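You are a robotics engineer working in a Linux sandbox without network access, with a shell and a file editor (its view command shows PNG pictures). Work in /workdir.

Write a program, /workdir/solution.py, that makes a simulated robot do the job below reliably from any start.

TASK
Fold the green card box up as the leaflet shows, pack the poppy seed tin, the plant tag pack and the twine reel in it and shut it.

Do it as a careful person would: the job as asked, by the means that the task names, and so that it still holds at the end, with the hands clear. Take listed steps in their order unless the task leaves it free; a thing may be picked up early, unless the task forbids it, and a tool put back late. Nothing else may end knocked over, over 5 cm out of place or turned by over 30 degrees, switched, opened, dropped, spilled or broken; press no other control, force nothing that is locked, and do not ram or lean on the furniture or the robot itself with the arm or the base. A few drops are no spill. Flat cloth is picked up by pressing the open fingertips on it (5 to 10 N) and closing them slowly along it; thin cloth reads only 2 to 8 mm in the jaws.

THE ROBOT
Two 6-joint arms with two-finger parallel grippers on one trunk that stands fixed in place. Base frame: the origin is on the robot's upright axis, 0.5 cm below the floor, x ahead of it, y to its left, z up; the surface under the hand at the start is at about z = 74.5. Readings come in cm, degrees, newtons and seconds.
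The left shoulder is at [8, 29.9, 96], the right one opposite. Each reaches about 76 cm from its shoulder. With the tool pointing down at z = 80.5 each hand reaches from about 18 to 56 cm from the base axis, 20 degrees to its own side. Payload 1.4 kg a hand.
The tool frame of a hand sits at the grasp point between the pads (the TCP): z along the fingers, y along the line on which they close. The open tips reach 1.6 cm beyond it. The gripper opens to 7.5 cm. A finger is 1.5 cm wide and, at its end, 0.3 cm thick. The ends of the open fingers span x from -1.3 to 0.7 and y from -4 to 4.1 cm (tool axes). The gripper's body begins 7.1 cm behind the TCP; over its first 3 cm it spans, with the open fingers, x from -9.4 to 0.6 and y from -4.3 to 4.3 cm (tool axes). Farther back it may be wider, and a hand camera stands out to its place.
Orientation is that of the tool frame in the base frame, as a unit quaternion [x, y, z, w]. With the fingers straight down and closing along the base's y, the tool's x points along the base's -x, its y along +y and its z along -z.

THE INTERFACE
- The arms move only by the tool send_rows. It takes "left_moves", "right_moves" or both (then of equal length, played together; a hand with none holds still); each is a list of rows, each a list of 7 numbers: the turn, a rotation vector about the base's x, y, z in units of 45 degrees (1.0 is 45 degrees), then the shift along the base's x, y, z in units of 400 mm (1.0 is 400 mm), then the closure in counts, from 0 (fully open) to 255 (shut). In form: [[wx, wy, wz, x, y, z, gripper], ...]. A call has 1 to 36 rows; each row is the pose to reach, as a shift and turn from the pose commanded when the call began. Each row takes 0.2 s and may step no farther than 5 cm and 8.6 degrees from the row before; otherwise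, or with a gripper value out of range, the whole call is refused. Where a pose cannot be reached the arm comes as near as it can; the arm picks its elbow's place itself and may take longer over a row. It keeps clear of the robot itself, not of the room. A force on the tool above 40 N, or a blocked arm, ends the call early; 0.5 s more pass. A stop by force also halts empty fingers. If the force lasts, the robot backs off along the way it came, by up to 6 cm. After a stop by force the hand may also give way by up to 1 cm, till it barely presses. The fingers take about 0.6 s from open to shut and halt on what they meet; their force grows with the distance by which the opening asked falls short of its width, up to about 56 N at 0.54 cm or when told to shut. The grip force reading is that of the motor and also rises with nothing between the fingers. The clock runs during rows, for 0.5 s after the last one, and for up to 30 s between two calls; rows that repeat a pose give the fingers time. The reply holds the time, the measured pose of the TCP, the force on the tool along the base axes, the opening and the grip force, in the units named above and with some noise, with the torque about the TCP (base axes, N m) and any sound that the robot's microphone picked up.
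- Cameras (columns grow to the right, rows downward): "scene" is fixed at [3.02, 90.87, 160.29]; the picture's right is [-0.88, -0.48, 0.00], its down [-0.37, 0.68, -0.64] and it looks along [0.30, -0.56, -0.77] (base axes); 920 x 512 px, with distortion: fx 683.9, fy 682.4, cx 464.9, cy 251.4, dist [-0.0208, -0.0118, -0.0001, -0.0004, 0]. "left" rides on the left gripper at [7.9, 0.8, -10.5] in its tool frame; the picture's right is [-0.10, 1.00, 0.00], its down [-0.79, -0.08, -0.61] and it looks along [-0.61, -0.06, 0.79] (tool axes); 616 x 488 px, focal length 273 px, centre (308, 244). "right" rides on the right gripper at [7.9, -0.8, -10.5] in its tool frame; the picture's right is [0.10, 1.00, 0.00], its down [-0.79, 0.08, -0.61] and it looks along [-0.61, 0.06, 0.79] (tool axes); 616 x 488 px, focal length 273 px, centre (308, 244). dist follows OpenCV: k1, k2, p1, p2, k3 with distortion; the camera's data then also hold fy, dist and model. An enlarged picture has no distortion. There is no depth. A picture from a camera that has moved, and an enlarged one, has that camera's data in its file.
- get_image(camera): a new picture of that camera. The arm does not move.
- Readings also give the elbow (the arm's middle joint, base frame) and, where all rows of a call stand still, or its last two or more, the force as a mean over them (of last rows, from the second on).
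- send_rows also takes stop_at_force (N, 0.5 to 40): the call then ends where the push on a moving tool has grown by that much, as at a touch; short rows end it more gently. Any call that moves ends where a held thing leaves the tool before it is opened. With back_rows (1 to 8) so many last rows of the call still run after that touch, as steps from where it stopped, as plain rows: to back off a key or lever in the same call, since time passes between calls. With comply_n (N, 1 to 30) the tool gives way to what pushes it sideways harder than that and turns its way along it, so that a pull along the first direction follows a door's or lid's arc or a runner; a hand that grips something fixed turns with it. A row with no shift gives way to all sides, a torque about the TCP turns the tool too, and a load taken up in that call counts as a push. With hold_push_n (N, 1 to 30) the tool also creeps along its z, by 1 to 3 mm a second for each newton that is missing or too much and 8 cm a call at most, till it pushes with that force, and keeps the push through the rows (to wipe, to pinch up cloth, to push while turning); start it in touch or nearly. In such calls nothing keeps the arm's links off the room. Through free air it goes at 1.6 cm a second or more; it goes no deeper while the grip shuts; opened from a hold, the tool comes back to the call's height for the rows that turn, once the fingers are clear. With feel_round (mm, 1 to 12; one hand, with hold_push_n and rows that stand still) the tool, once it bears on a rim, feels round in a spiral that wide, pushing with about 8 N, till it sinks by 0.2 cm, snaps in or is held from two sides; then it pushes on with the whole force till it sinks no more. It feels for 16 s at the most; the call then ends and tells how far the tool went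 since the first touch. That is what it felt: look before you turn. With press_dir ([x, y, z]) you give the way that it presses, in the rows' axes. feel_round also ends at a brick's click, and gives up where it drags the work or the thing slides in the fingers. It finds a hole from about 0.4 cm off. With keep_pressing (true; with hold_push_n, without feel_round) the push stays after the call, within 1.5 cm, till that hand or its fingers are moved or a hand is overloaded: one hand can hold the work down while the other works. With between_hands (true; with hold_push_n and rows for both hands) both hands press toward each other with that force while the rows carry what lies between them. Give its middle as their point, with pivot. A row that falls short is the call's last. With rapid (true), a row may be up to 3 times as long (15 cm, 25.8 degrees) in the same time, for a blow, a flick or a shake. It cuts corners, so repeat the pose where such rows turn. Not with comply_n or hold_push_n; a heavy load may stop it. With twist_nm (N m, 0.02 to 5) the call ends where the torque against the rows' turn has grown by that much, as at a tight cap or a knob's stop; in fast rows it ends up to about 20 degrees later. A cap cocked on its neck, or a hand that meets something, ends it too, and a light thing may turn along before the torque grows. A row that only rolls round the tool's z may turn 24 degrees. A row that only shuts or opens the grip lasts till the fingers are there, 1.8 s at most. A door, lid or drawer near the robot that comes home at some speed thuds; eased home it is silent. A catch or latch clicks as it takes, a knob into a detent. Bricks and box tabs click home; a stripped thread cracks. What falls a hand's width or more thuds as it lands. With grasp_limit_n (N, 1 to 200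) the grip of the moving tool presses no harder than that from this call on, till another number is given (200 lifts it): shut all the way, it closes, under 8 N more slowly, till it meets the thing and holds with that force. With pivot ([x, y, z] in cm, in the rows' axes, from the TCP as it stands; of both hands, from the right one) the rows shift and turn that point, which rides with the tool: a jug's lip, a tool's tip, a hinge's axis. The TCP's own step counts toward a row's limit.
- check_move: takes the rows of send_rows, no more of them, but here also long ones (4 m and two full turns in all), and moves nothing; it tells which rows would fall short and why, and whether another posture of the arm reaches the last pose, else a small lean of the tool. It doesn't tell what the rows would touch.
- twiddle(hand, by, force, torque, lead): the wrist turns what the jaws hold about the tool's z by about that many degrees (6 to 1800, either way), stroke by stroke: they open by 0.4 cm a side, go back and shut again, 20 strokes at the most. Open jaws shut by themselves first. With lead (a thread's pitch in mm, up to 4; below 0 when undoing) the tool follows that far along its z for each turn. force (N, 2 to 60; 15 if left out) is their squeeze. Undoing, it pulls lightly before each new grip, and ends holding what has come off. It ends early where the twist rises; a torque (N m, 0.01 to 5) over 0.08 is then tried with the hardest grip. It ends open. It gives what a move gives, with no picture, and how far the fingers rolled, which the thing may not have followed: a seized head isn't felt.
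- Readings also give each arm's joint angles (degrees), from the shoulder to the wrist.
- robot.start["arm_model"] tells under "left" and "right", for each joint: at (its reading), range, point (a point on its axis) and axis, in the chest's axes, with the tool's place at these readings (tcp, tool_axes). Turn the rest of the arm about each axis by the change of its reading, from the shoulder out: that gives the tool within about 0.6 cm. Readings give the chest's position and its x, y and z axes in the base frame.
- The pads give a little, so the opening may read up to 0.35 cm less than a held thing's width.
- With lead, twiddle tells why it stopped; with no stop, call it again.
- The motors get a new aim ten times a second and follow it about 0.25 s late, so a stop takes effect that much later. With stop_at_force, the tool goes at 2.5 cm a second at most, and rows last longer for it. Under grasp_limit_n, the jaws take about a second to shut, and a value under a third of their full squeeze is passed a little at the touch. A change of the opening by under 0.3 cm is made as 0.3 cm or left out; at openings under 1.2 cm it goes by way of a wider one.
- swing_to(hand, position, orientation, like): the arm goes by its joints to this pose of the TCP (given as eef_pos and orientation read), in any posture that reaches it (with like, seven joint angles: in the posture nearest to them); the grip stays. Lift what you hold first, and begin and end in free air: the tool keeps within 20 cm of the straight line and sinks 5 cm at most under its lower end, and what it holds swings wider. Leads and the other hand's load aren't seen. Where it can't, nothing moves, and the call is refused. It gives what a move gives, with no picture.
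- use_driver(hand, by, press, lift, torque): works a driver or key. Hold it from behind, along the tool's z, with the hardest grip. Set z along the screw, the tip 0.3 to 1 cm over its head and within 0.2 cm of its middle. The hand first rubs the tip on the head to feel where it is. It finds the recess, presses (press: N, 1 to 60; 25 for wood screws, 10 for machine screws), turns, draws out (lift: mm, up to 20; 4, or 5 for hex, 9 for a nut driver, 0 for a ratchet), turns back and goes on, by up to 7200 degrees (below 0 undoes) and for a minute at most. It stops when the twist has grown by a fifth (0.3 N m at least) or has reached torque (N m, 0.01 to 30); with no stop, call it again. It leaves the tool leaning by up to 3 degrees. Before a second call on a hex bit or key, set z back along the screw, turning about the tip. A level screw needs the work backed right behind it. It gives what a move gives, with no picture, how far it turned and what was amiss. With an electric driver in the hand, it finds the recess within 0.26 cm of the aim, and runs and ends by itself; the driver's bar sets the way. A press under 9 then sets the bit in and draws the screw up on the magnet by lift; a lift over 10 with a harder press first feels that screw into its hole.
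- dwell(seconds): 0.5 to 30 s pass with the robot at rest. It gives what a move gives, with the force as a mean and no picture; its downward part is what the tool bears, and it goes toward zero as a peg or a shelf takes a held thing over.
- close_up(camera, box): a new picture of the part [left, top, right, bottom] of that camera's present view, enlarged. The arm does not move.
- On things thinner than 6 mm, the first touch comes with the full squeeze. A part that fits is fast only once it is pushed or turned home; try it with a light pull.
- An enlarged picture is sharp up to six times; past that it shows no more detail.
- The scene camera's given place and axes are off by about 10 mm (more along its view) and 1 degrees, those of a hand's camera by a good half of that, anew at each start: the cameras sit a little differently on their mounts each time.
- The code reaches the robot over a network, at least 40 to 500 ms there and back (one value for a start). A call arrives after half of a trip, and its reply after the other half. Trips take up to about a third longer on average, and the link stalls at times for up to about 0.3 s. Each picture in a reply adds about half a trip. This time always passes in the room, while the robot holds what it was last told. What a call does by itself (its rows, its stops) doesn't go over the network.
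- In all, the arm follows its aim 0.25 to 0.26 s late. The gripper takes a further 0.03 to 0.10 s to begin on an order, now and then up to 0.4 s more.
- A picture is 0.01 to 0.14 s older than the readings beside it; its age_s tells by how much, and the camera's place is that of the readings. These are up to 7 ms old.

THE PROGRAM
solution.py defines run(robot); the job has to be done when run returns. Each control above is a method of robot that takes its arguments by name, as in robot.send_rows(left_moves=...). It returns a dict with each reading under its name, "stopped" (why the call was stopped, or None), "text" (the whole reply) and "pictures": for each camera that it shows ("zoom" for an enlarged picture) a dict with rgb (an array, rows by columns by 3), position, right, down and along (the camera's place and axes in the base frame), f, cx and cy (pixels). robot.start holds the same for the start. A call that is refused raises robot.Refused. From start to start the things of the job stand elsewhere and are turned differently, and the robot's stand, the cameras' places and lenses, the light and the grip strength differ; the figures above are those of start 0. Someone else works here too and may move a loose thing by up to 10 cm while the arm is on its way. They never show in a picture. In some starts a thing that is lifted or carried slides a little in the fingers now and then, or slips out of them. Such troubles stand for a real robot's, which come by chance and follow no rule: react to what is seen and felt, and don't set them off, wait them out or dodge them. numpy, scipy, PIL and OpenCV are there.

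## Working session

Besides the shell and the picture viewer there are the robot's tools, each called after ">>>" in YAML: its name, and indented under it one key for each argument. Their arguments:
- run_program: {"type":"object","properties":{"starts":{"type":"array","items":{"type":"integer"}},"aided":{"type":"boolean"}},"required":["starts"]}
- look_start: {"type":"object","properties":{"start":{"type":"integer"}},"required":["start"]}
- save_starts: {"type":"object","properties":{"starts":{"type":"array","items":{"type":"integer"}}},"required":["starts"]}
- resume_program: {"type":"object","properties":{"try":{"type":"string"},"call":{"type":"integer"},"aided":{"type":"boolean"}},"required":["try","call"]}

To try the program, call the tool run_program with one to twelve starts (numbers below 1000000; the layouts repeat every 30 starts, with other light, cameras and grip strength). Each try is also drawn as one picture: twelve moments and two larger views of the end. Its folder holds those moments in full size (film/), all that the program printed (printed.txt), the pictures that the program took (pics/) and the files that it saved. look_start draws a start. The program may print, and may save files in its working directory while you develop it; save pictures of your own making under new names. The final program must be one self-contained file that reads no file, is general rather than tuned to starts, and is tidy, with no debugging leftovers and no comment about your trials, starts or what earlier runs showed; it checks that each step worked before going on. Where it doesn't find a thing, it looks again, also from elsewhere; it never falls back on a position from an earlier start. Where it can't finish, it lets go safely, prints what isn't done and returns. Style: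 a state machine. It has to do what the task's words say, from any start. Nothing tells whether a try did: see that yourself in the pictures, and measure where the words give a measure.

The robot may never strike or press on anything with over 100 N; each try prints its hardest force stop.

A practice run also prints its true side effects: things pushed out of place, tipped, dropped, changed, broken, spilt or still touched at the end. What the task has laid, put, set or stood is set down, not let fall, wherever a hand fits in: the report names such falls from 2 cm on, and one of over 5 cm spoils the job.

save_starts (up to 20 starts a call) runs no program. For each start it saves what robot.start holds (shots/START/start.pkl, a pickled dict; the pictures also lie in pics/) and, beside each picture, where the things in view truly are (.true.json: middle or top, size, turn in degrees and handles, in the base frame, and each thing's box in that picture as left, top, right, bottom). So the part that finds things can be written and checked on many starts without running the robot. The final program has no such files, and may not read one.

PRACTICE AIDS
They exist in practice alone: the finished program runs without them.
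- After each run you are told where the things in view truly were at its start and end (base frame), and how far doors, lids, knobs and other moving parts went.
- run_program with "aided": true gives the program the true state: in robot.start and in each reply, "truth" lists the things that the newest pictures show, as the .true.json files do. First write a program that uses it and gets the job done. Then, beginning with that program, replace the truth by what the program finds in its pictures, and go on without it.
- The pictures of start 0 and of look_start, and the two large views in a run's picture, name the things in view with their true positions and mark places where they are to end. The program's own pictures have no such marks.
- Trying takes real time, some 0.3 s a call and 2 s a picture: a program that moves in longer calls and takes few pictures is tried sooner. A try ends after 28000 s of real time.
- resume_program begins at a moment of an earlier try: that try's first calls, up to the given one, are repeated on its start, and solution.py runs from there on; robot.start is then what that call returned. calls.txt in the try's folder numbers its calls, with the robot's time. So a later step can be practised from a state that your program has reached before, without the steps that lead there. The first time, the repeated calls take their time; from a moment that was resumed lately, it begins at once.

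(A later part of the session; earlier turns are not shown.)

```bash
cd /workdir && cat dev/arm.py dev/job.py dev/aid.py
```

```text
TIP = np.array([0.15, 0.0, 1.55])
LAG = np.array([0.2, 1.2, 0.8, 0.7, 0.65, 0.85])
STIFF = np.array([80.0, 80, 80, 10, 10, 10]) / 1.1
CAM_R = {h: Rot.from_matrix(np.array([[-0.0974 * s, 0.9952, 0], [-0.787, -0.0768 * s, -0.6122], [-0.6093, -0.0597 * s, 0.7907]]).T).as_matrix() for h, s in SIDE.items()}
CAM_P = {h: np.array([7.9, 0.785 * s, -10.39]) for h, s in SIDE.items()}
TIP_MARKS = np.array([[0.68, -3.85, 1.52], [0.68, 3.85, 1.52]])


def finger_surface():
    """Points on the finger whose pad faces -y, from the middle of the pad's end."""
    pts = []
    for depth in np.arange(0, 7.01, 0.2):
        back = np.interp(depth, [0, 2, 4, 6, 7], [-0.4, -1.6, -3.0, -6.0, -9.4])
        thick = np.interp(depth, [0, 2.5, 6.5], [0.28, 0.7, 2.5])
        for x in np.linspace(back, 0.6, 3 + int(2 * (0.6 - back))):
            pts += [(x - TIP[0], 0, -depth), (x - TIP[0], thick, -depth)]
    return np.array(pts)


FINGER = finger_surface()


class Unreachable(Exception):
    pass


class Stopped(Exception):
    pass


class Arm:
    def __init__(s, bot, h):
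        s.bot, s.name, s.side = bot, h, SIDE[h]
        s.off, s.mount = np.zeros(6), np.zeros(6)
        s.gap = min(7.5, bot.last[h + "_opening"])
        s.restart()

    def measured(s):
        r = s.bot.last
        return np.array(r[s.name + "_eef_pos"], float), Rot.from_quat(r[s.name + "_orientation"]).as_matrix()

    def restart(s):
        s.cmd = s.measured()
        s.aim, s.way, s.force = s.q(), np.zeros(6), np.zeros(3)

    def q(s):
        return joints_of(s.bot.last, s.name)

    def tip(s, q=None):
        p, T = fk(s.name, (s.q() if q is None else q) + s.off)
        return p + T @ TIP, T

    def target(s):
        return s.tip(s.aim)

    def camera(s, q=None, off=None, mount=None):
        off = s.off if off is None else off
        m = s.mount if mount is None else mount
        p, T = fk(s.name, (s.q() if q is None else q) + off)
        return T @ rotv(np.radians(m[:3])) @ CAM_R[s.name], p + T @ (CAM_P[s.name] + m[3:])

    def margin(s, p, T):
        q, m = ik(s.name, p - T @ TIP, T)
        return m if q is None else min(m, np.min(q - s.off - LOW), np.min(HIGH - q + s.off))

    def solve(s, p, T):
        if s.margin(p, T) < 2:
            raise Unreachable(f"the {s.name} hand cannot reach {np.round(p)}")
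        return ik(s.name, p - T @ TIP, T)[0] - s.off

    def plan(s, ways, step=2.5, turn=5.5):
        """Rows (joints, gap, force) through waypoints with p, R, gap, force; 'swing' goes by the joints."""
        q, gap, force, rows = s.aim, s.gap, s.force, []
        for w in ways:
            p, R = s.tip(q)
            p1, R1, gap1, force1 = w.get("p", p), w.get("R", R), w.get("gap", gap), np.array(w.get("force", force), float)
            rv, q1 = logr(R1 @ R.T), s.solve(p1, R1)
            n = max(w.get("n", 1), np.linalg.norm(p1 - p) / step, math.degrees(np.linalg.norm(rv)) / turn)
            if w.get("swing"):
                n = max(n / 1.3, np.abs(q1 - q).max() / 7, 1)
            n = math.ceil(n - 1e-6)
            for t in np.arange(1, n + 1) / n:
                qt = q + (q1 - q) * t if w.get("swing") else s.solve(p + (p1 - p) * t, rotv(rv * t) @ R)
                rows.append((qt, gap + (gap1 - gap) * t, force + (force1 - force) * t))
                s.bot.planned(s, rows[-1], w)
            q, gap, force = q1, gap1, force1
        return rows

    def command(s, q, gap, force):
        """The pose to ask for so that the soft joints come to q and push with that force."""
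        s.way = np.clip(s.way + (q - s.aim) / 0.15, -1, 1)
        s.aim, s.gap, s.force = q, gap, force
        p, T, points, axes = fk(s.name, q, True)
        torque = (axes * np.cross(p + T @ TIP - points, force)).sum(1) / 100
        asked = q + LAG * s.way + np.degrees(torque / STIFF)
        return (*fk(s.name, np.clip(asked, LOW + 0.5, HIGH - 0.5)), 255 * (1 - gap / 7.5))

    def shortfall(s, along, free):
        """The push that is missing to bring the fingertips to their target."""
        p, T, points, axes = fk(s.name, s.aim, True)
        J = np.cross(axes, p + T @ TIP - points)
        J, error = J @ along * free, (s.target()[0] - s.tip()[0]) @ along * free
        return np.linalg.solve((J.T / STIFF) @ J / 100 + 0.02 * np.eye(3), error)

    def move(s, *ways, step=2.5, turn=5.5, **options):
        s.bot.play({s: s.plan(ways, step, turn)}, **options)


class Bot:
    def __init__(s, robot):
        s.robot, s.last = robot, robot.start
        s.left, s.right = Arm(s, "left"), Arm(s, "right")

    def planned(s, arm, row, way):
        pass

    def call(s, name, **args):
        return getattr(s.robot, name)(**args)

    def play(s, plans, rest=0, **options):
        """Send planned rows. Card that springs from between the fingers ends a call; the rest is then sent anew."""
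        grips = {a: 255 * (1 - a.gap / 7.5) for a in (s.left, s.right)}
        goals = [{a: a.command(*rows[min(i, len(rows) - 1)]) for a, rows in plans.items()} for i in range(max(map(len, plans.values())) + rest)]
        while goals:
            steps, last = [], {a: (*a.cmd, grips[a]) for a in goals[0]}
            for now in goals:
                change = {a: (now[a][0] - p, logr(now[a][1] @ R.T), now[a][2] - g) for a, (p, R, g) in last.items()}
                n = math.ceil(max(max(1, np.linalg.norm(dp) / 4.6, math.degrees(np.linalg.norm(dr)) / 8.2) for dp, dr, _ in change.values()) - 1e-6)
                for t in np.arange(1, n + 1) / n:
                    steps.append({a: (last[a][0] + dp * t, rotv(dr * t) @ last[a][1], last[a][2] + dg * t) for a, (dp, dr, dg) in change.items()})
                last = now
            moves, goals = {}, steps[36:]
            for a in last:
                part, (p0, R0) = [step[a] for step in steps[:36]], a.cmd
                moves[a.name + "_moves"] = [[*map(float, logr(R @ R0.T) * 4 / math.pi), *map(float, (p - p0) / 40), float(np.clip(g, 0, 255))] for p, R, g in part]
                a.cmd, grips[a] = part[-1][:2], part[-1][2]
            s.last = s.call("send_rows", **moves, **options)
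            why = s.last["stopped"] or ("out of reach" in s.last["text"] and s.last["text"].split("as far as the arm can: ")[-1].split("\n")[0])
            row = why and re.search(r"row (\d+).*left the tool", why)
            if row:
                goals, options = [{a: step.get(a, (*a.cmd, grips[a])) for a in grips} for step in steps[min(int(row[1]), len(steps) - 1):]], {}
                for a in grips:
                    a.cmd = a.measured()
            elif why:
                for a in grips:
                    a.restart()
                raise Stopped(why)

    def wait(s, seconds):
        s.last = s.call("dwell", seconds=seconds)

    def picture(s, camera):
        return s.call("get_image", camera=camera)["pictures"][camera]


STEPS = ['place', 'cal', 'right_side', 'left_side', 'left_fear', 'right_fear', 'front_up', 'front_roll', 'front_lock', 'end', 'left_bear', 'right_bear', 'back_up', 'wing_r', 'wing_l', 'tuck', 'done', 'goods', 'close', 'fin']
class Job(Dev):
    def drag(s, arm, goal, u=0.0, lean=10):
        s.hold(arm, u, 0, (180, lean, 90), 4)
        p = arm.target()[0]; d = np.r_[goal - s.box.p[:2], 0]
        s.box = Box(s.box.R, s.box.p + d, s.box.angles)
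        arm.move(dict(p=p + d, force=-4 * Z + 3 * d / np.linalg.norm(d)), step=1.0, rest=1); s.note('drag', arm)
        s.let_go(arm); s.look(arm, None)
    def place(s):
        if not DRY: GOAL[1] = min(s.box.p[1], max(t['centre'][1] for t in s.bot.truth if t['name'] in ('plant tag pack', 'poppy seed tin', 'twine reel')) + 23)
        s.stand_by(s.bot.left); s.stand_by(s.bot.right)
        for i in range(2):
            if np.linalg.norm(s.box.p[:2] - GOAL) > 1: s.drag(s.bot.left, GOAL)
    def cal(s):
        if DRY: s.stand_by(s.bot.left); return
        t = s.true_box(); s.box = calibrate(s); s.shift = s.box.R @ t[0].T, s.box.p - t[1]
    def swap(s, holder, *args):
        worker = s.other(holder)
        s.stand_by(holder); s.let_go(worker); s.stand_by(worker); s.hold(holder, *args)
    def other(s, arm): return s.bot.left if arm is s.bot.right else s.bot.right
    def left_side(s):
        s.swap(s.bot.right, 1.5, 2.5, (170, 32, 96), 24, (0, 5)); s.fold_side(s.bot.left)
    def right_side(s):
        s.hold(s.bot.left, 1.5, 3, (160, 26, 97), 24, (0, -5)); s.fold_side(s.bot.right)
    def left_fear(s):
        s.fold_ear(s.bot.left, True)
    def right_fear(s):
        s.swap(s.bot.left, 2.0, 4.0, (168, 24, 82), 27, (-7, 0)); s.fold_ear(s.bot.right, True)
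    def front_up(s):
        s.stand_by(s.bot.right); s.let_go(s.bot.left); s.tilt_front(s.bot.left)
    def front_roll(s):
        s.hold(s.bot.left, 4.5, 8.3, (173, 7, 263), 22, (-3, 0), 7.5); s.roll_front(s.bot.right)
    def front_lock(s):
        s.lock_front(s.bot.right); s.let_go(s.bot.left); s.stand_by(s.bot.right)
    def end(s):
        s.update(); s.park(s.bot.right); s.slide(s.bot.left, (38, s.box.p[1]), 0)
    def left_bear(s):
        s.stand_by(s.bot.left); s.hold(s.bot.right, -2.5, 4, (180, 28, 90), 10); s.fold_back_ear(s.bot.left)
    def right_bear(s):
        s.swap(s.bot.left, -2.5, 4, (180, 28, 90), 10); s.fold_back_ear(s.bot.right)
    def back_up(s):
        s.park(s.bot.right); s.let_go(s.bot.left); s.tilt_back(s.bot.left)
    def wing_r(s):
        s.slide(s.bot.left, (36, 20.7), -42); s.fold_flap(s.bot.left, 'wing-', (19.8, -11.2), 1, 163)
    def wing_l(s):
        s.slide(s.bot.left, (34, 20.8), 27); s.fold_flap(s.bot.left, 'wing+', (19.8, 11.2), -1, 160, 0, -27)
    def tuck(s):
        s.slide(s.bot.left, (35, 21.5), 92); s.fold_flap(s.bot.left, 'tuck', (25.5, 5.5), -1, 154, 23)
    def done(s):
        s.slide(s.bot.left, (37.5, 16.5), 0); s.park(s.bot.left)
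    def goods(s):
        for name, slot in (('twine reel', (2.2, 4.8)), ('poppy seed tin', (2.2, -4.0)), ('plant tag pack', (-2.3, 0.6))):
            t = [t for t in s.bot.truth if t['name'] == name]
            t = t[0] if t else dict(centre=[{'t': 57, 'po': 41, 'pl': 49}[name[:1 + (name[0] == 'p')]], -2, 0], size=[3.5 if 'tag' in name else 5] * 2, yaw=-90, foot_top_z=[s.box.p[2] + .25, 0])
            foot = np.r_[t['centre'][:2], t['foot_top_z'][0]] + (0 if DRY else s.shift[1])
            s.pack(s.bot.right, foot, min(t['size'][:2]), t['yaw'] + 90 if 'tag' in name else None, slot)
        s.look(s.bot.right, None)
    def close(s):
        s.shut(s.bot.left)
GOAL = np.array([40.5, 18.0])
NAMES = {'left side': 'side+', 'right side': 'side-', 'left front ear': 'fear+', 'right front ear': 'fear-', 'left back ear': 'bear+', 'right back ear': 'bear-', 'front wall': 'front', 'wall top': 'top', 'inner wall': 'inner', 'back wall': 'back', 'lid': 'lid', 'left lid wing': 'wing+', 'right lid wing': 'wing-', 'lid flap': 'tuck', 'tuck': 'tuck'}
LOG = []; SEEN = {}
class DevBot(Bot):
    n = 0; truth = []; tag = ''
    def call(s, name, **args):
        r = Bot.call(s, name, **args); s.n += 1
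        if r.get('truth'): s.truth = r['truth']
        LOG.append((s.n, name, s.tag, {k: v for k, v in r.items() if k != 'pictures'}, {c: {a: b for a, b in p.items() if a != 'rgb'} for c, p in (r.get('pictures') or {}).items()},
                    {a.name: dict(q=a.q(), aim=a.aim, off=a.off, mount=a.mount, gap=a.gap) for a in (s.left, s.right)}))
        extra = [l for l in r.get('text', '').split('\n') if l and not l.startswith(('time_s', 'left', 'right', 'chest'))]
        if extra and name in ('send_rows', 'dwell'): print('TEXT', s.n, str(extra).replace('; the commanded pose is now the measured one', '').replace('the held thing left the tool', 'left'))
        return r
    def angles(s):
        return {NAMES.get(t['name'][15:], t['name']): t['now'] for t in s.truth if 'now' in t}
class Dev(Moves):
    shift = None; want = {}
    def true_box(s):
        if not any(t['name'] == 'green card box' for t in s.bot.truth): return None
        return truth_box(s.bot.truth)
    def note(s, tag, arm, pic=0):
        p = s.box.R.T @ (arm.tip()[0] - s.box.p); e = s.box.R.T @ (arm.tip()[0] - arm.target()[0]); r = s.bot.last
        b = [t for t in s.bot.truth if t['name'] == 'green card box']
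        now = {k: round(v) for k, v in s.bot.angles().items()}
        if b: now['box'] = (*b[0]['centre'][:2], b[0]['yaw'], b[0]['tilt'])
        ch = ['%s %s' % kv for kv in now.items() if SEEN.get(kv[0], 0) != kv[1]]; SEEN.update(now)
        print(s.bot.n, tag, arm.name[0], p.round(1), 'e', e.round(1), 'F', np.round(r[arm.name + '_ft_force']).astype(int), 'g', r[arm.name + '_opening'], *ch)
        if pic: s.bot.picture(arm.name)
    def expect(s, angles):
        s.box.angles.update(angles); s.want = angles
    def look(s, arm, panel):
        s.note('look', arm); s.update(); want, s.want = s.want, {}
        if any(abs(s.box.angles[k] - v) > min(22, .6 * v + 1) for k, v in want.items()): raise Stopped(str(want))
    def update(s):
        t = s.true_box()
        if t and not DRY:
            if s.shift is None: s.shift = np.eye(3), np.zeros(3)
            s.box = Box(s.shift[0] @ t[0], np.r_[(t[1] + s.shift[1])[:2], s.box.p[2]], s.box.angles)
            s.box.angles.update({k: v for k, v in s.bot.angles().items() if k in PANELS})
    def save(s, name):
        st = dict(name=name, n=s.bot.n, box=(s.box.R, s.box.p, s.box.angles), shift=s.shift, extra={k: v for k, v in vars(s).items() if k not in ('bot', 'box', 'shift')},
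                  arms={a.name: {k: v for k, v in vars(a).items() if k != 'bot'} for a in (s.bot.left, s.bot.right)}, truth=s.bot.truth, last={k: v for k, v in s.bot.last.items() if k != 'pictures'})
        SAVES[name] = pickle.dumps(st); s.bot.tag = name; print('==', name, s.bot.n, 't', s.bot.last.get('time_s'))
    def load(s, st):
        s.box = Box(*st['box']); s.shift = st['shift']; s.bot.n = st['n']; s.bot.truth = st['truth']; vars(s).update(st['extra'])
        for a in (s.bot.left, s.bot.right): vars(a).update(st['arms'][a.name])
SAVES = {}; DRY = False
def run(robot):
    np.set_printoptions(suppress=True, linewidth=200)
    s = Job(); first = 0
    if RESUME:
        st = pickle.loads(bytes.fromhex(RESUME)); robot.start = {**st['last'], **robot.start}
        s.bot = DevBot(robot); s.load(st); first = STEPS.index(st['name'])
    else:
        s.bot = DevBot(robot); s.bot.truth = robot.start['truth']; s.box = Box(*s.true_box())
    try:
        for name in STEPS[first:]:
            s.save(name)
            if name == UNTIL: break
            getattr(s, name)()
    except (Unreachable, Stopped) as e:
        if DRY: raise
        print('FAIL', s.bot.tag, repr(e))
    finally:
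        if not DRY: pickle.dump(LOG, open('log.pkl', 'wb')); pickle.dump(SAVES, open('saves.pkl', 'wb'))
```

```bash
cd /workdir && cat dev/ops.py
```

```text
def sided(name, s):
    return name + ("+" if s > 0 else "-")


def touch(box, panel, spot, T, gap=0.0, finger=0):
    """Tip place at which a finger (+1, -1, or 0 for both shut) bears on the outer face of a panel at spot."""
    R, p = box.frame(panel)
    pts = np.vstack([FINGER * [1, f, 1] for f in ((finger,) if finger else (1, -1))]) @ T.T @ R
    over = inside(PANELS[panel][3], pts[:, :2] + spot)
    depth = pts[over, 2].max() if over.any() else 0.0
    return p + R @ [*spot, -HALF - depth] - T[:, 1] * finger * gap / 2


class Moves:
    def T(s, arm, yaw, lean=0.0, toward=0.0, extra=0.0):
        """A hand posture in the box's frame, mirrored for the right arm and leaning extra toward its shoulder."""
        home = azimuth([6 - s.box.p[0], 30 * arm.side - s.box.p[1]])
        return rot(heading(home + 90), extra) @ s.box.R @ tool(yaw * arm.side, lean, toward * arm.side)

    def within_reach(s, arm, make, most=35):
        """The waypoints make(extra) for the least extra lean that brings them all within reach."""
        for extra in range(0, most, 4):
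            ways = make(extra)
            if min(arm.margin(w["p"], w["R"]) for w in ways) > 6:
                return ways
        raise Unreachable(f"the {arm.name} hand cannot reach the box")

    def above(s, p, height):
        return np.array([p[0], p[1], max(p[2], s.box.p[2] + height)])

    def travel(s, arm, way, height=9.0):
        """Waypoints that rise clear of the box, swing over and come down to way."""
        p, R = arm.target()
        return [dict(p=s.over(arm, p, R, height), force=np.zeros(3)),
                dict(p=s.over(arm, way["p"], way["R"], height), R=way["R"], gap=way.get("gap", 0), swing=True), way]

    def top(s):
        return max(9.0, 2 + max(s.box.on(name, *corner)[2] for name in PANELS for corner in PANELS[name][3]) - s.box.p[2])

    def park(s, arm):
        arm.move(*s.travel(arm, dict(p=np.array([30, 36 * arm.side, 97.0]), R=tool(180), gap=arm.gap), 14))

    def over(s, arm, p, R, height):
        """The place above p, drawn in toward the shoulder as far as reach asks."""
        inward = heading(azimuth([6 - p[0], 30 * arm.side - p[1]]))
        places = [s.above(p, height) + inward * d for d in np.arange(0, 8, 0.5)]
        return next((q for q in places if arm.margin(q, R) > 4), places[0])

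    def stand_by(s, arm):
        p = s.box.at(-4, arm.side * 19, 14)
        way, = s.within_reach(arm, lambda e: [dict(p=p, R=s.T(arm, 170, 15, 90, e), gap=arm.gap)])
        arm.move(*s.travel(arm, way, 11))

    def hold(s, arm, u=0.0, v=-1.0, posture=(180, 30, 90), force=24.0, brace=(0, 0), gap=0.0):
        """Press the base on to the table with shut fingertips."""
        p = s.box.at(u, arm.side * v, HALF + 0.15 + gap / 2 * math.sin(math.radians(posture[1])))
        way, = s.within_reach(arm, lambda e: [dict(p=p, R=s.T(arm, *posture, e), gap=gap)])
        arm.move(*s.travel(arm, dict(way, p=p + 1.2 * Z)), dict(way, n=2), dict(force=-force * Z, n=2), dict(force=s.box.R @ [*brace, -force]))

    def let_go(s, arm):
        arm.move(dict(force=np.zeros(3), n=2), dict(p=arm.target()[0] + 2 * Z, n=2))

    def prise(s, arm, panel, crease, spot, inward, posture, gap, push, lift, angle):
        """Lift a flat panel by pressing a fingertip against its cut edge and carrying that edge up."""
        spot, inward = np.array(spot), np.array(inward, float)

        def make(extra):
            T, ahead = s.T(arm, *posture, extra), s.box.R @ [*inward, 0]
            ends = np.vstack([(FINGER[FINGER[:, 2] == 0] + [0, gap / 2, 0]) * [1, f, 1] for f in (1, -1)]) @ T.T
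            ends = ends[ends[:, 2] < ends[:, 2].min() + 0.3]
            lead = ahead * (ends @ ahead).max() + Z * ends[:, 2].min()

            def way(th, along, z, force, n):
                box = s.box.but({crease: th})
                R, p = box.frame(panel)
                return dict(p=p + R @ [*(spot + inward * along), z] - lead, R=T, gap=gap, force=R @ force, n=n, box=box, axes=R)
            ways = [way(0, -0.55, 1.5, [0, 0, 0], 1), way(0, -0.55, -HALF, [0, 0, 0], 3), way(0, -0.55, -HALF, [0, 0, -4], 2),
                    way(0, 0.3, -HALF, [*inward * push, -3], 5), way(0, 0.3, -HALF, [*inward * push, 0], 4)]
            return ways + [way(th, 0.3, -HALF, [*inward * push, lift * min(1, th / 12)], 2) for th in np.arange(4, angle + 1, 4.0)]
        ways = s.within_reach(arm, make)
        arm.move(*s.travel(arm, ways[0]))
        arm.move(*ways[1:3])
        arm.move(ways[3])
        arm.move(ways[4])
        s.note("bite", arm)
        s.follow(arm, ways[5:] + ways[-1:] * 2, 5, 3, None, (0, 0, 1))
        s.note("prise", arm)
        s.bot.wait(1.0)
        arm.move(dict(p=ways[-1]["p"] - s.box.R @ [*inward * 2.0, 0], force=np.zeros(3), n=3))

    def sweep(s, arm, panel, spot, states, posture, force, gap=0.0):
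        """Waypoints at which a fingertip bears on spot while the box goes through these states (crease angles)."""
        states = [st if isinstance(st, dict) else {panel: st} for st in states]

        def make(extra):
            ways = []
            for state in states:
                box, th = s.box.but(state), state.get(panel)
                T, axes = s.T(arm, *(posture(th) if callable(posture) else posture), extra), box.frame(panel)[0]
                p = touch(box, panel, spot(th) if callable(spot) else spot, T, gap, -np.sign(gap * T[:, 1] @ axes[:, 2]))
                ways.append(dict(p=s.above(p, 0.35), R=T, gap=gap, force=axes[:, 2] * force, box=box, axes=axes))
            return ways
        return s.within_reach(arm, make)

    def follow(s, arm, ways, most=5.0, chunk=3, tag=None, free=(1, 1, 1)):
        """Go through waypoints in short stages, adding up to most newtons where the card holds the fingers back."""
        more = np.zeros(3)
        for i in range(0, len(ways), chunk):
            part = ways[i:i + chunk]
            axes = part[-1]["axes"]
            for _ in range(4):
                arm.move(*[dict(w, force=w["force"] + w["axes"] @ more) for w in part])
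                if tag: s.note(tag + str(more.round(1)), arm)
                more += 0.7 * arm.shortfall(axes, free)
                more *= min(1.0, most / (np.linalg.norm(more) + 1e-9))
                if (arm.target()[0] - arm.tip()[0]) @ axes[:, 2] < 0.6 or np.linalg.norm(more) > most - 0.01:
                    break
                part = [dict(part[-1], n=1)]

    def fold_side(s, arm):
        panel, sd = sided("side", arm.side), arm.side
        for i in range(3):
            s.prise(arm, panel, panel, (0, 14.39 * sd), (0, -sd), (180, 12, 90), 4.0, 11, 4.5, 40)
            s.look(arm, panel)
            if s.box.angles[panel] > 8 or DRY: break
        first = s.sweep(arm, panel, (0, 13.2 * sd), np.linspace(20, 65, 8), (180, 40, 90), 3)
        ways = s.sweep(arm, panel, (0, 12.7 * sd), np.linspace(20, 142, 19), (180, 40, 90), 3.5)
        start = dict(p=s.box.at(0, 15.6 * sd, 0.6), R=ways[0]["R"], gap=0)
        under = [dict(p=s.box.at(0, 15.4 * sd, 0), force=-Z, n=2), dict(p=s.box.at(0, 13.9 * sd, 0), force=-s.box.R[:, 1] * sd * 3, n=3)]
        arm.move(*s.travel(arm, start, 4), *under)
        s.follow(arm, first, 5, 2)
        s.note("first", arm)
        arm.move(dict(ways[0], n=4, force=np.zeros(3)))
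        s.follow(arm, ways[1:] + ways[-1:] * 6)
        s.bot.wait(4.0)
        arm.move(*[dict(w, force=np.zeros(3)) for w in ways[:4:-2]])
        s.expect({panel: 82})
        s.look(arm, panel)

    def fold_ear(s, arm, front):
        panel, sd = sided("fear" if front else "bear", arm.side), arm.side
        spot = lambda th: (-11.0 if front else 10.5, sd * np.interp(th, [0, 70], [10.5, 11.5]))
        posture = lambda th: (np.interp(th, [0, 45], [180, 222]), np.interp(th, [30, 75, 105], [12, 20, 10]), np.interp(th, [0, 70], [90, 155]))
        ways = s.sweep(arm, panel, spot, np.linspace(-15, 115, 14), posture, 0.7, 3.0)
        arm.move(*s.travel(arm, dict(ways[0], force=np.zeros(3), box=s.box)))
        s.follow(arm, ways[1:] + ways[-1:] * 2, 1, 3)
        s.bot.wait(2.0)
        arm.move(*[dict(w, force=np.zeros(3)) for w in ways[:6:-1]])
        s.expect({panel: 68})
        s.look(arm, panel)

    def carried(s, panel, spot, T, boxes, **more):
        """Waypoints of a hand that has pinched a panel at spot, as the box goes through these states."""
        grip = s.box.frame(panel)[0].T @ T
        return [dict(p=box.on(panel, *spot), R=box.frame(panel)[0] @ grip, box=box, axes=box.frame(panel)[0], **more) for box in boxes]

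    def tilt_front(s, arm):
        sd = arm.side
        panel, spot = sided("side", sd), (-4.2, 11.2 * sd)
        T = rot(s.box.R[:, 0], sd * (s.box.angles[panel] - 90)) @ s.T(arm, 180, 18, 0)
        ways = s.carried(panel, spot, T, [s.box.but({"front": th}, "front") for th in np.arange(0, 56, 5.0)], force=-4 * Z)
        arm.move(*s.travel(arm, dict(ways[0], gap=2.5, force=np.zeros(3))), dict(gap=0, n=3), rest=2)
        s.note("pinch", arm)
        arm.move(*ways)
        s.note("tilt", arm)
        s.bot.picture("scene")
        s.bot.wait(3.0)
        arm.move(*ways[::-1], dict(force=np.zeros(3)), dict(gap=2.5, n=3))
        s.expect({"front": 22})
        s.look(arm, "front")

    def roll_front(s, arm):
        sd = arm.side
        spot = (-15.3, 5.3 * sd)

        def make(extra):
            T, ways = s.T(arm, 90, 33, 90, extra), []
            finger = np.sign(T[:, 1] @ s.box.R[:, 0])
            for turn in np.arange(20, 271, 10.0):
                bend = max(np.interp(turn, [20, 50], [0, 10]), turn - 90)
                top = min(0.85 * bend, 90)
                box = s.box.but({"front": turn - bend, "top": top, "inner": bend - top})
                pad = touch(box, "inner", spot, T, 0, finger)
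                reach = (s.box.R.T @ (pad - s.box.p))[0] + 6.81
                gap = 0.0 if turn < 90 else float(np.clip(reach + np.interp(turn, [180, 220], [1.0, 0]), 0, 7.5))
                normal = box.frame("inner")[0][:, 2]
                force = normal * np.interp(turn, [90, 120], [2, 4])
                if turn > 180:
                    force = -np.interp(turn, [190, 230, 270], [4.5, 5, 6]) * Z + s.box.R[:, 0] * 2
                ways.append(dict(p=s.above(pad - T[:, 1] * finger * gap / 2, 0.3), R=T, gap=gap, force=force, box=box, n=1 + (turn > 180), axes=box.frame('inner')[0]))
            return ways
        ways = s.within_reach(arm, make)
        start = dict(ways[0], p=ways[0]["p"] - s.box.R[:, 0] * 1.0, force=np.zeros(3), box=s.box)
        arm.move(*s.travel(arm, start, 6), grasp_limit_n=14)
        s.follow(arm, ways[:8], 4, 3)
        other = s.other(arm)
        other.move(dict(p=other.target()[0] + s.box.R[:, 1] * sd * 1.1, gap=4.5, n=6), rest=3, grasp_limit_n=5)
        s.note("clamp", other)
        s.follow(arm, ways[8:17], 4, 3)
        other.move(dict(p=other.target()[0] + s.box.R[:, 1] * -sd * 0.5, gap=6.4, n=3), rest=1, grasp_limit_n=200)
        arm.move(*ways[17:23], rest=1)
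        s.note("roll", arm)
        arm.move(dict(force=-9 * Z, n=2), rest=1)
        s.note("low", arm)
        arm.move(dict(p=s.box.at(-6.3, spot[1], 0.6), force=-3 * Z, gap=0, n=6), rest=5, grasp_limit_n=200)
        s.note("squeeze", arm)
        arm.move(dict(gap=0), rest=3, grasp_limit_n=9)
        s.note("ease", arm)
        arm.move(dict(gap=3.0, force=np.zeros(3), n=4), grasp_limit_n=200)
        s.expect({"front": 90, "top": 90, "inner": 90, "side+": 89, "side-": 89, "fear+": 90, "fear-": 90})
        s.look(arm, "inner")

    def lock_front(s, arm):
        T = s.T(arm, 90, 38, 160)
        p = s.box.at(-5.85, 3.0 * arm.side, 4.9) - T @ [-0.4, -0.75 * np.sign(T[:, 1] @ s.box.R[:, 0]), -2.6]
        arm.move(*s.travel(arm, dict(p=p + 1.5 * Z, R=T, gap=0), 7), dict(p=p, n=2))
        for f in (8, 16, 24):
            arm.move(dict(force=s.box.R @ [-0.2 * f, 0, -f], n=2), rest=1)
            s.note("press", arm)
        s.bot.wait(3.0)
        s.let_go(arm)
        s.look(arm, "inner")


    def fold_back_ear(s, arm):
        panel = sided("bear", arm.side)
        ways = s.sweep(arm, panel, (10.0, arm.side * 12.0), np.linspace(-20, 140, 17), (180, 6, 90), 0.7)
        arm.move(*s.travel(arm, dict(ways[0], force=np.zeros(3), box=s.box)))
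        s.follow(arm, ways[1:] + ways[-1:] * 2, 1, 3)
        s.note("ear", arm)
        s.bot.wait(3.0)
        arm.move(*[dict(w, force=np.zeros(3)) for w in ways[:7:-1]])
        s.expect({panel: 80})
        s.look(arm, panel)

    def pinch(s, arm, way, gap, via=()):
        """Come in from above, or along the fingers by way of other postures, and shut them on the card."""
        first, *more = [dict(p=w["p"] - 4.2 * w["R"][:, 2], R=w["R"], gap=gap) for w in via] or [dict(p=way["p"] + 4 * Z, R=way["R"], gap=gap)]
        arm.move(*s.travel(arm, first, s.top()), *more, dict(p=way["p"], n=4), dict(gap=0, n=5), rest=2)
        s.note("pinch", arm)

    def unpinch(s, arm, gap, out=Z):
        arm.move(dict(force=np.zeros(3)), dict(gap=gap, n=4), dict(p=arm.target()[0] + 4 * out, n=3))

    def tilt_back(s, arm):
        """Stand the box on its back wall; half way up it is drawn near, where the wrist can lean farthest."""
        def ways(angles, places, press):
            steps = np.linspace(0, 1, 2 + int(abs(angles[1] - angles[0]) / 4 + abs(places[1] - places[0])))
            boxes = [s.box.but({"back": np.interp(t, (0, 1), angles)}, "back").moved(X * (np.interp(t, (0, 1), places) - x) + Z * 0.4 * (not press)) for t in steps]
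            return s.carried(sided("side", arm.side), (2.5, 12.2 * arm.side), s.T(arm, 180, 51, 180), boxes, force=-press * Z)
        x = s.box.p[0]
        start, stand = ways((0, 52), (x, x), 3), [w for w in ways((32, 89), (28.5, 28.5), 4) if arm.margin(w["p"], w["R"]) > 4]
        s.pinch(arm, start[0], 2.5)
        arm.move(*start, *ways((52, 28), (x, x), 0), *ways((28, 32), (x, 28.5), 0))
        s.note("near", arm)
        arm.move(*stand, rest=1)
        s.note("tilt", arm)
        s.bot.wait(6.0)
        s.note("tilt", arm)
        arm.move(*stand[:3:-1], *ways((45, 45), (28.5, 37), 0), *ways((45, 0), (37, 37), 0))
        s.box = s.box.moved(X * (37 - x))
        s.expect({"back": 39})
        s.unpinch(arm, 2.5)
        s.look(arm, "back")

    def slide(s, arm, place, turn):
        """Take the box by its right side and slide it to a place and heading."""
        start, shift = azimuth(s.box.R[:, 0]), np.r_[place - s.box.p[:2], 0]
        steps = np.linspace(0, 1, 2 + int(max(abs(turn - start) / 5, np.linalg.norm(shift))))
        boxes = [Box(rot(Z, start + (turn - start) * t), s.box.p + shift * t, s.box.angles) for t in steps]
        ways = s.within_reach(arm, lambda e: s.carried("side-", (0, -12.2), s.T(arm, 180, 0, 0, e), boxes))
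        s.pinch(arm, ways[0], 2.5)
        arm.move(*ways, rest=1)
        s.box = boxes[-1]
        s.unpinch(arm, 2.5)
        s.look(arm, None)

    def fold_flap(s, arm, panel, spot, facing, last, sink=0.0, swivel=0.0):
        """Pinch a flap of the raised lid and turn it far over, while the box bears on the table."""
        out = np.cross(Z, [*PANELS[panel][2], 0])
        grip, back = np.array([np.cross(out, facing * Z), facing * Z, -out]).T, s.box.angles["back"]

        def way(th):
            t = (th - 30) / 117
            box = s.box.moved(turn=swivel * t).but({"back": back - sink * t}).but({"back": back, panel: th}, "back")
            return dict(p=box.on(panel, *spot), R=box.frame(panel)[0] @ grip, box=box)
        ways = [way(th) for th in np.linspace(30, last, 26)]
        ways = [w for w in ways if arm.margin(w['p'], w['R']) > 3]
        via = s.carried(panel, spot, s.box.frame(panel)[0] @ grip, [s.box.but({panel: th}) for th in (90, 70, 50, 30)])
        s.pinch(arm, ways[0], 6.5, via)
        arm.move(*[dict(w, force=-Z) for w in ways])
        s.note("over", arm)
        s.bot.wait(15.0)
        arm.move(*ways[:13:-1])
        s.box = s.box.moved(turn=swivel / 2)
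        s.expect({panel: 98})
        arm.move(*s.carried(panel, spot, s.box.frame(panel)[0] @ grip, [s.box]))
        s.unpinch(arm, 3.0, -arm.target()[1][:, 2])
        s.look(arm, panel)

    def pack(s, arm, foot, width, across, slot):
        """Carry a thing from its foot point to a slot of the box; across is the heading of its width, None if it is round."""
        places = foot + 0.45 * Z, s.box.at(*slot, HALF + 0.45)

        def make(extra):
            homes = [azimuth([6 - p[0], 30 * arm.side - p[1]]) for p in places]
            yaws = homes if across is None else [across + 90 * arm.side, azimuth(s.box.R[:, 0]) + 90 * arm.side]
            return [dict(p=p + up * Z, R=tool(yaw, extra, yaw)) for up in (0, 7) for p, yaw in zip(places, yaws)]
        take, put, lifted, over = s.within_reach(arm, make, 46)
        arm.move(*s.travel(arm, dict(take, p=take["p"] + 2.5 * Z, gap=min(7.5, width + 2.5))), dict(take, n=4), rest=1)
        arm.move(dict(gap=0, n=3), rest=4, grasp_limit_n=12)
        s.note("grip", arm)
        arm.move(lifted, dict(over, swing=True), dict(put, p=put["p"] + 1.5 * Z, n=5), dict(put, force=-2 * Z, n=4), rest=1, step=1.5)
        s.note("put", arm)
        arm.move(dict(gap=width + 0.7, force=np.zeros(3), n=3), rest=2, grasp_limit_n=200)
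        arm.move(over)

    def shut(s, arm, v=4.0):
        holder = s.other(arm)
        way, = s.within_reach(holder, lambda e: [dict(p=s.box.at(-6.32, holder.side * 6.4, 3.8), R=s.T(holder, 90, 52, 90))])
        s.pinch(holder, way, 3.0)
        holder.move(dict(force=-6 * Z))
        spot = (20.7, v * arm.side)

        def way(back, lid, tuck=None, lean=0.0, gap=7.5):
            box = s.box.but({"back": back, "lid": lid, "tuck": tuck or s.box.angles["tuck"]})
            far = box.on("lid", *spot, -HALF - 0.28 * 0) if lid else box.on("lid", 23.71, spot[1]) + s.box.R @ [HALF, 0, -3.4]
            if tuck:
                span = s.box.R.T @ (far - box.on("tuck", 26.5, spot[1], -HALF))
                lean, gap = math.degrees(math.atan2(span[2], span[0])), np.linalg.norm(span)
            T = s.T(arm, 90, lean, 180)
            normal = box.frame("lid")[0][:, 2]
            return dict(p=far - T[:, 1] * np.sign(T[:, 1] @ s.box.R[:, 0]) * gap / 2, R=T, gap=gap, box=box, axes=tool(0) if lid > 40 else box.frame("lid")[0],
                        force=s.box.R @ [-0.7, 0, -2.3] if lid > 40 else normal * 2.3 if lid else -s.box.R[:, 0] * back / 70)
        ways = [way(b, 0, lean=np.interp(b, [30, 70], [10, 0])) for b in np.linspace(s.box.angles["back"], 90, 12)] + [way(90, th) for th in np.arange(4, 41, 4.0)]
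        arm.move(*s.travel(arm, dict(ways[0], p=ways[0]["p"] + s.box.R[:, 0] * 1.5, force=np.zeros(3)), s.top()))
        s.follow(arm, ways[:12], 2, 4)
        s.note("up", arm)
        s.follow(arm, ways[12:], 2, 5)
        s.note("half", arm)
        arm.move(dict(way(90, 41, 120), n=8), rest=1)
        s.follow(arm, [way(90, 42, 120)], 3, 1)
        s.note("corner", arm)
        s.unpinch(holder, 3.0, -holder.target()[1][:, 2])
        holder.move(dict(p=s.box.at(-7, -19, 7.5), gap=7.5))
        s.note("free", holder, 1)
        for th in (51, 60, 69, 77):
            s.follow(arm, [way(90, th + d, 120) for d in (-6, -3, 0)], 3, 3, None, (0, 0, 1))
            s.note("down", arm); s.bot.picture(holder.name)
        arm.move(*[way(90, 78 + 4 * t, lean=43 * (1 - t), gap=3.1 + 2.9 * t) for t in np.linspace(0, 1, 9)])
        s.note('open', arm); s.bot.picture(holder.name)
        s.follow(arm, [way(90, th, gap=6) for th in (84, 86, 88, 90)], 4, 2, None, (0, 0, 1))
        s.note("home", arm)
        for f in (8, 16):
            arm.move(dict(force=-f * Z, n=2), rest=1)
            s.note("press", arm)
        s.bot.wait(6.0)
        s.let_go(arm)
        s.note("free", arm); s.bot.picture(holder.name)
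        s.bot.wait(6.0)
        s.note("free", arm)
```

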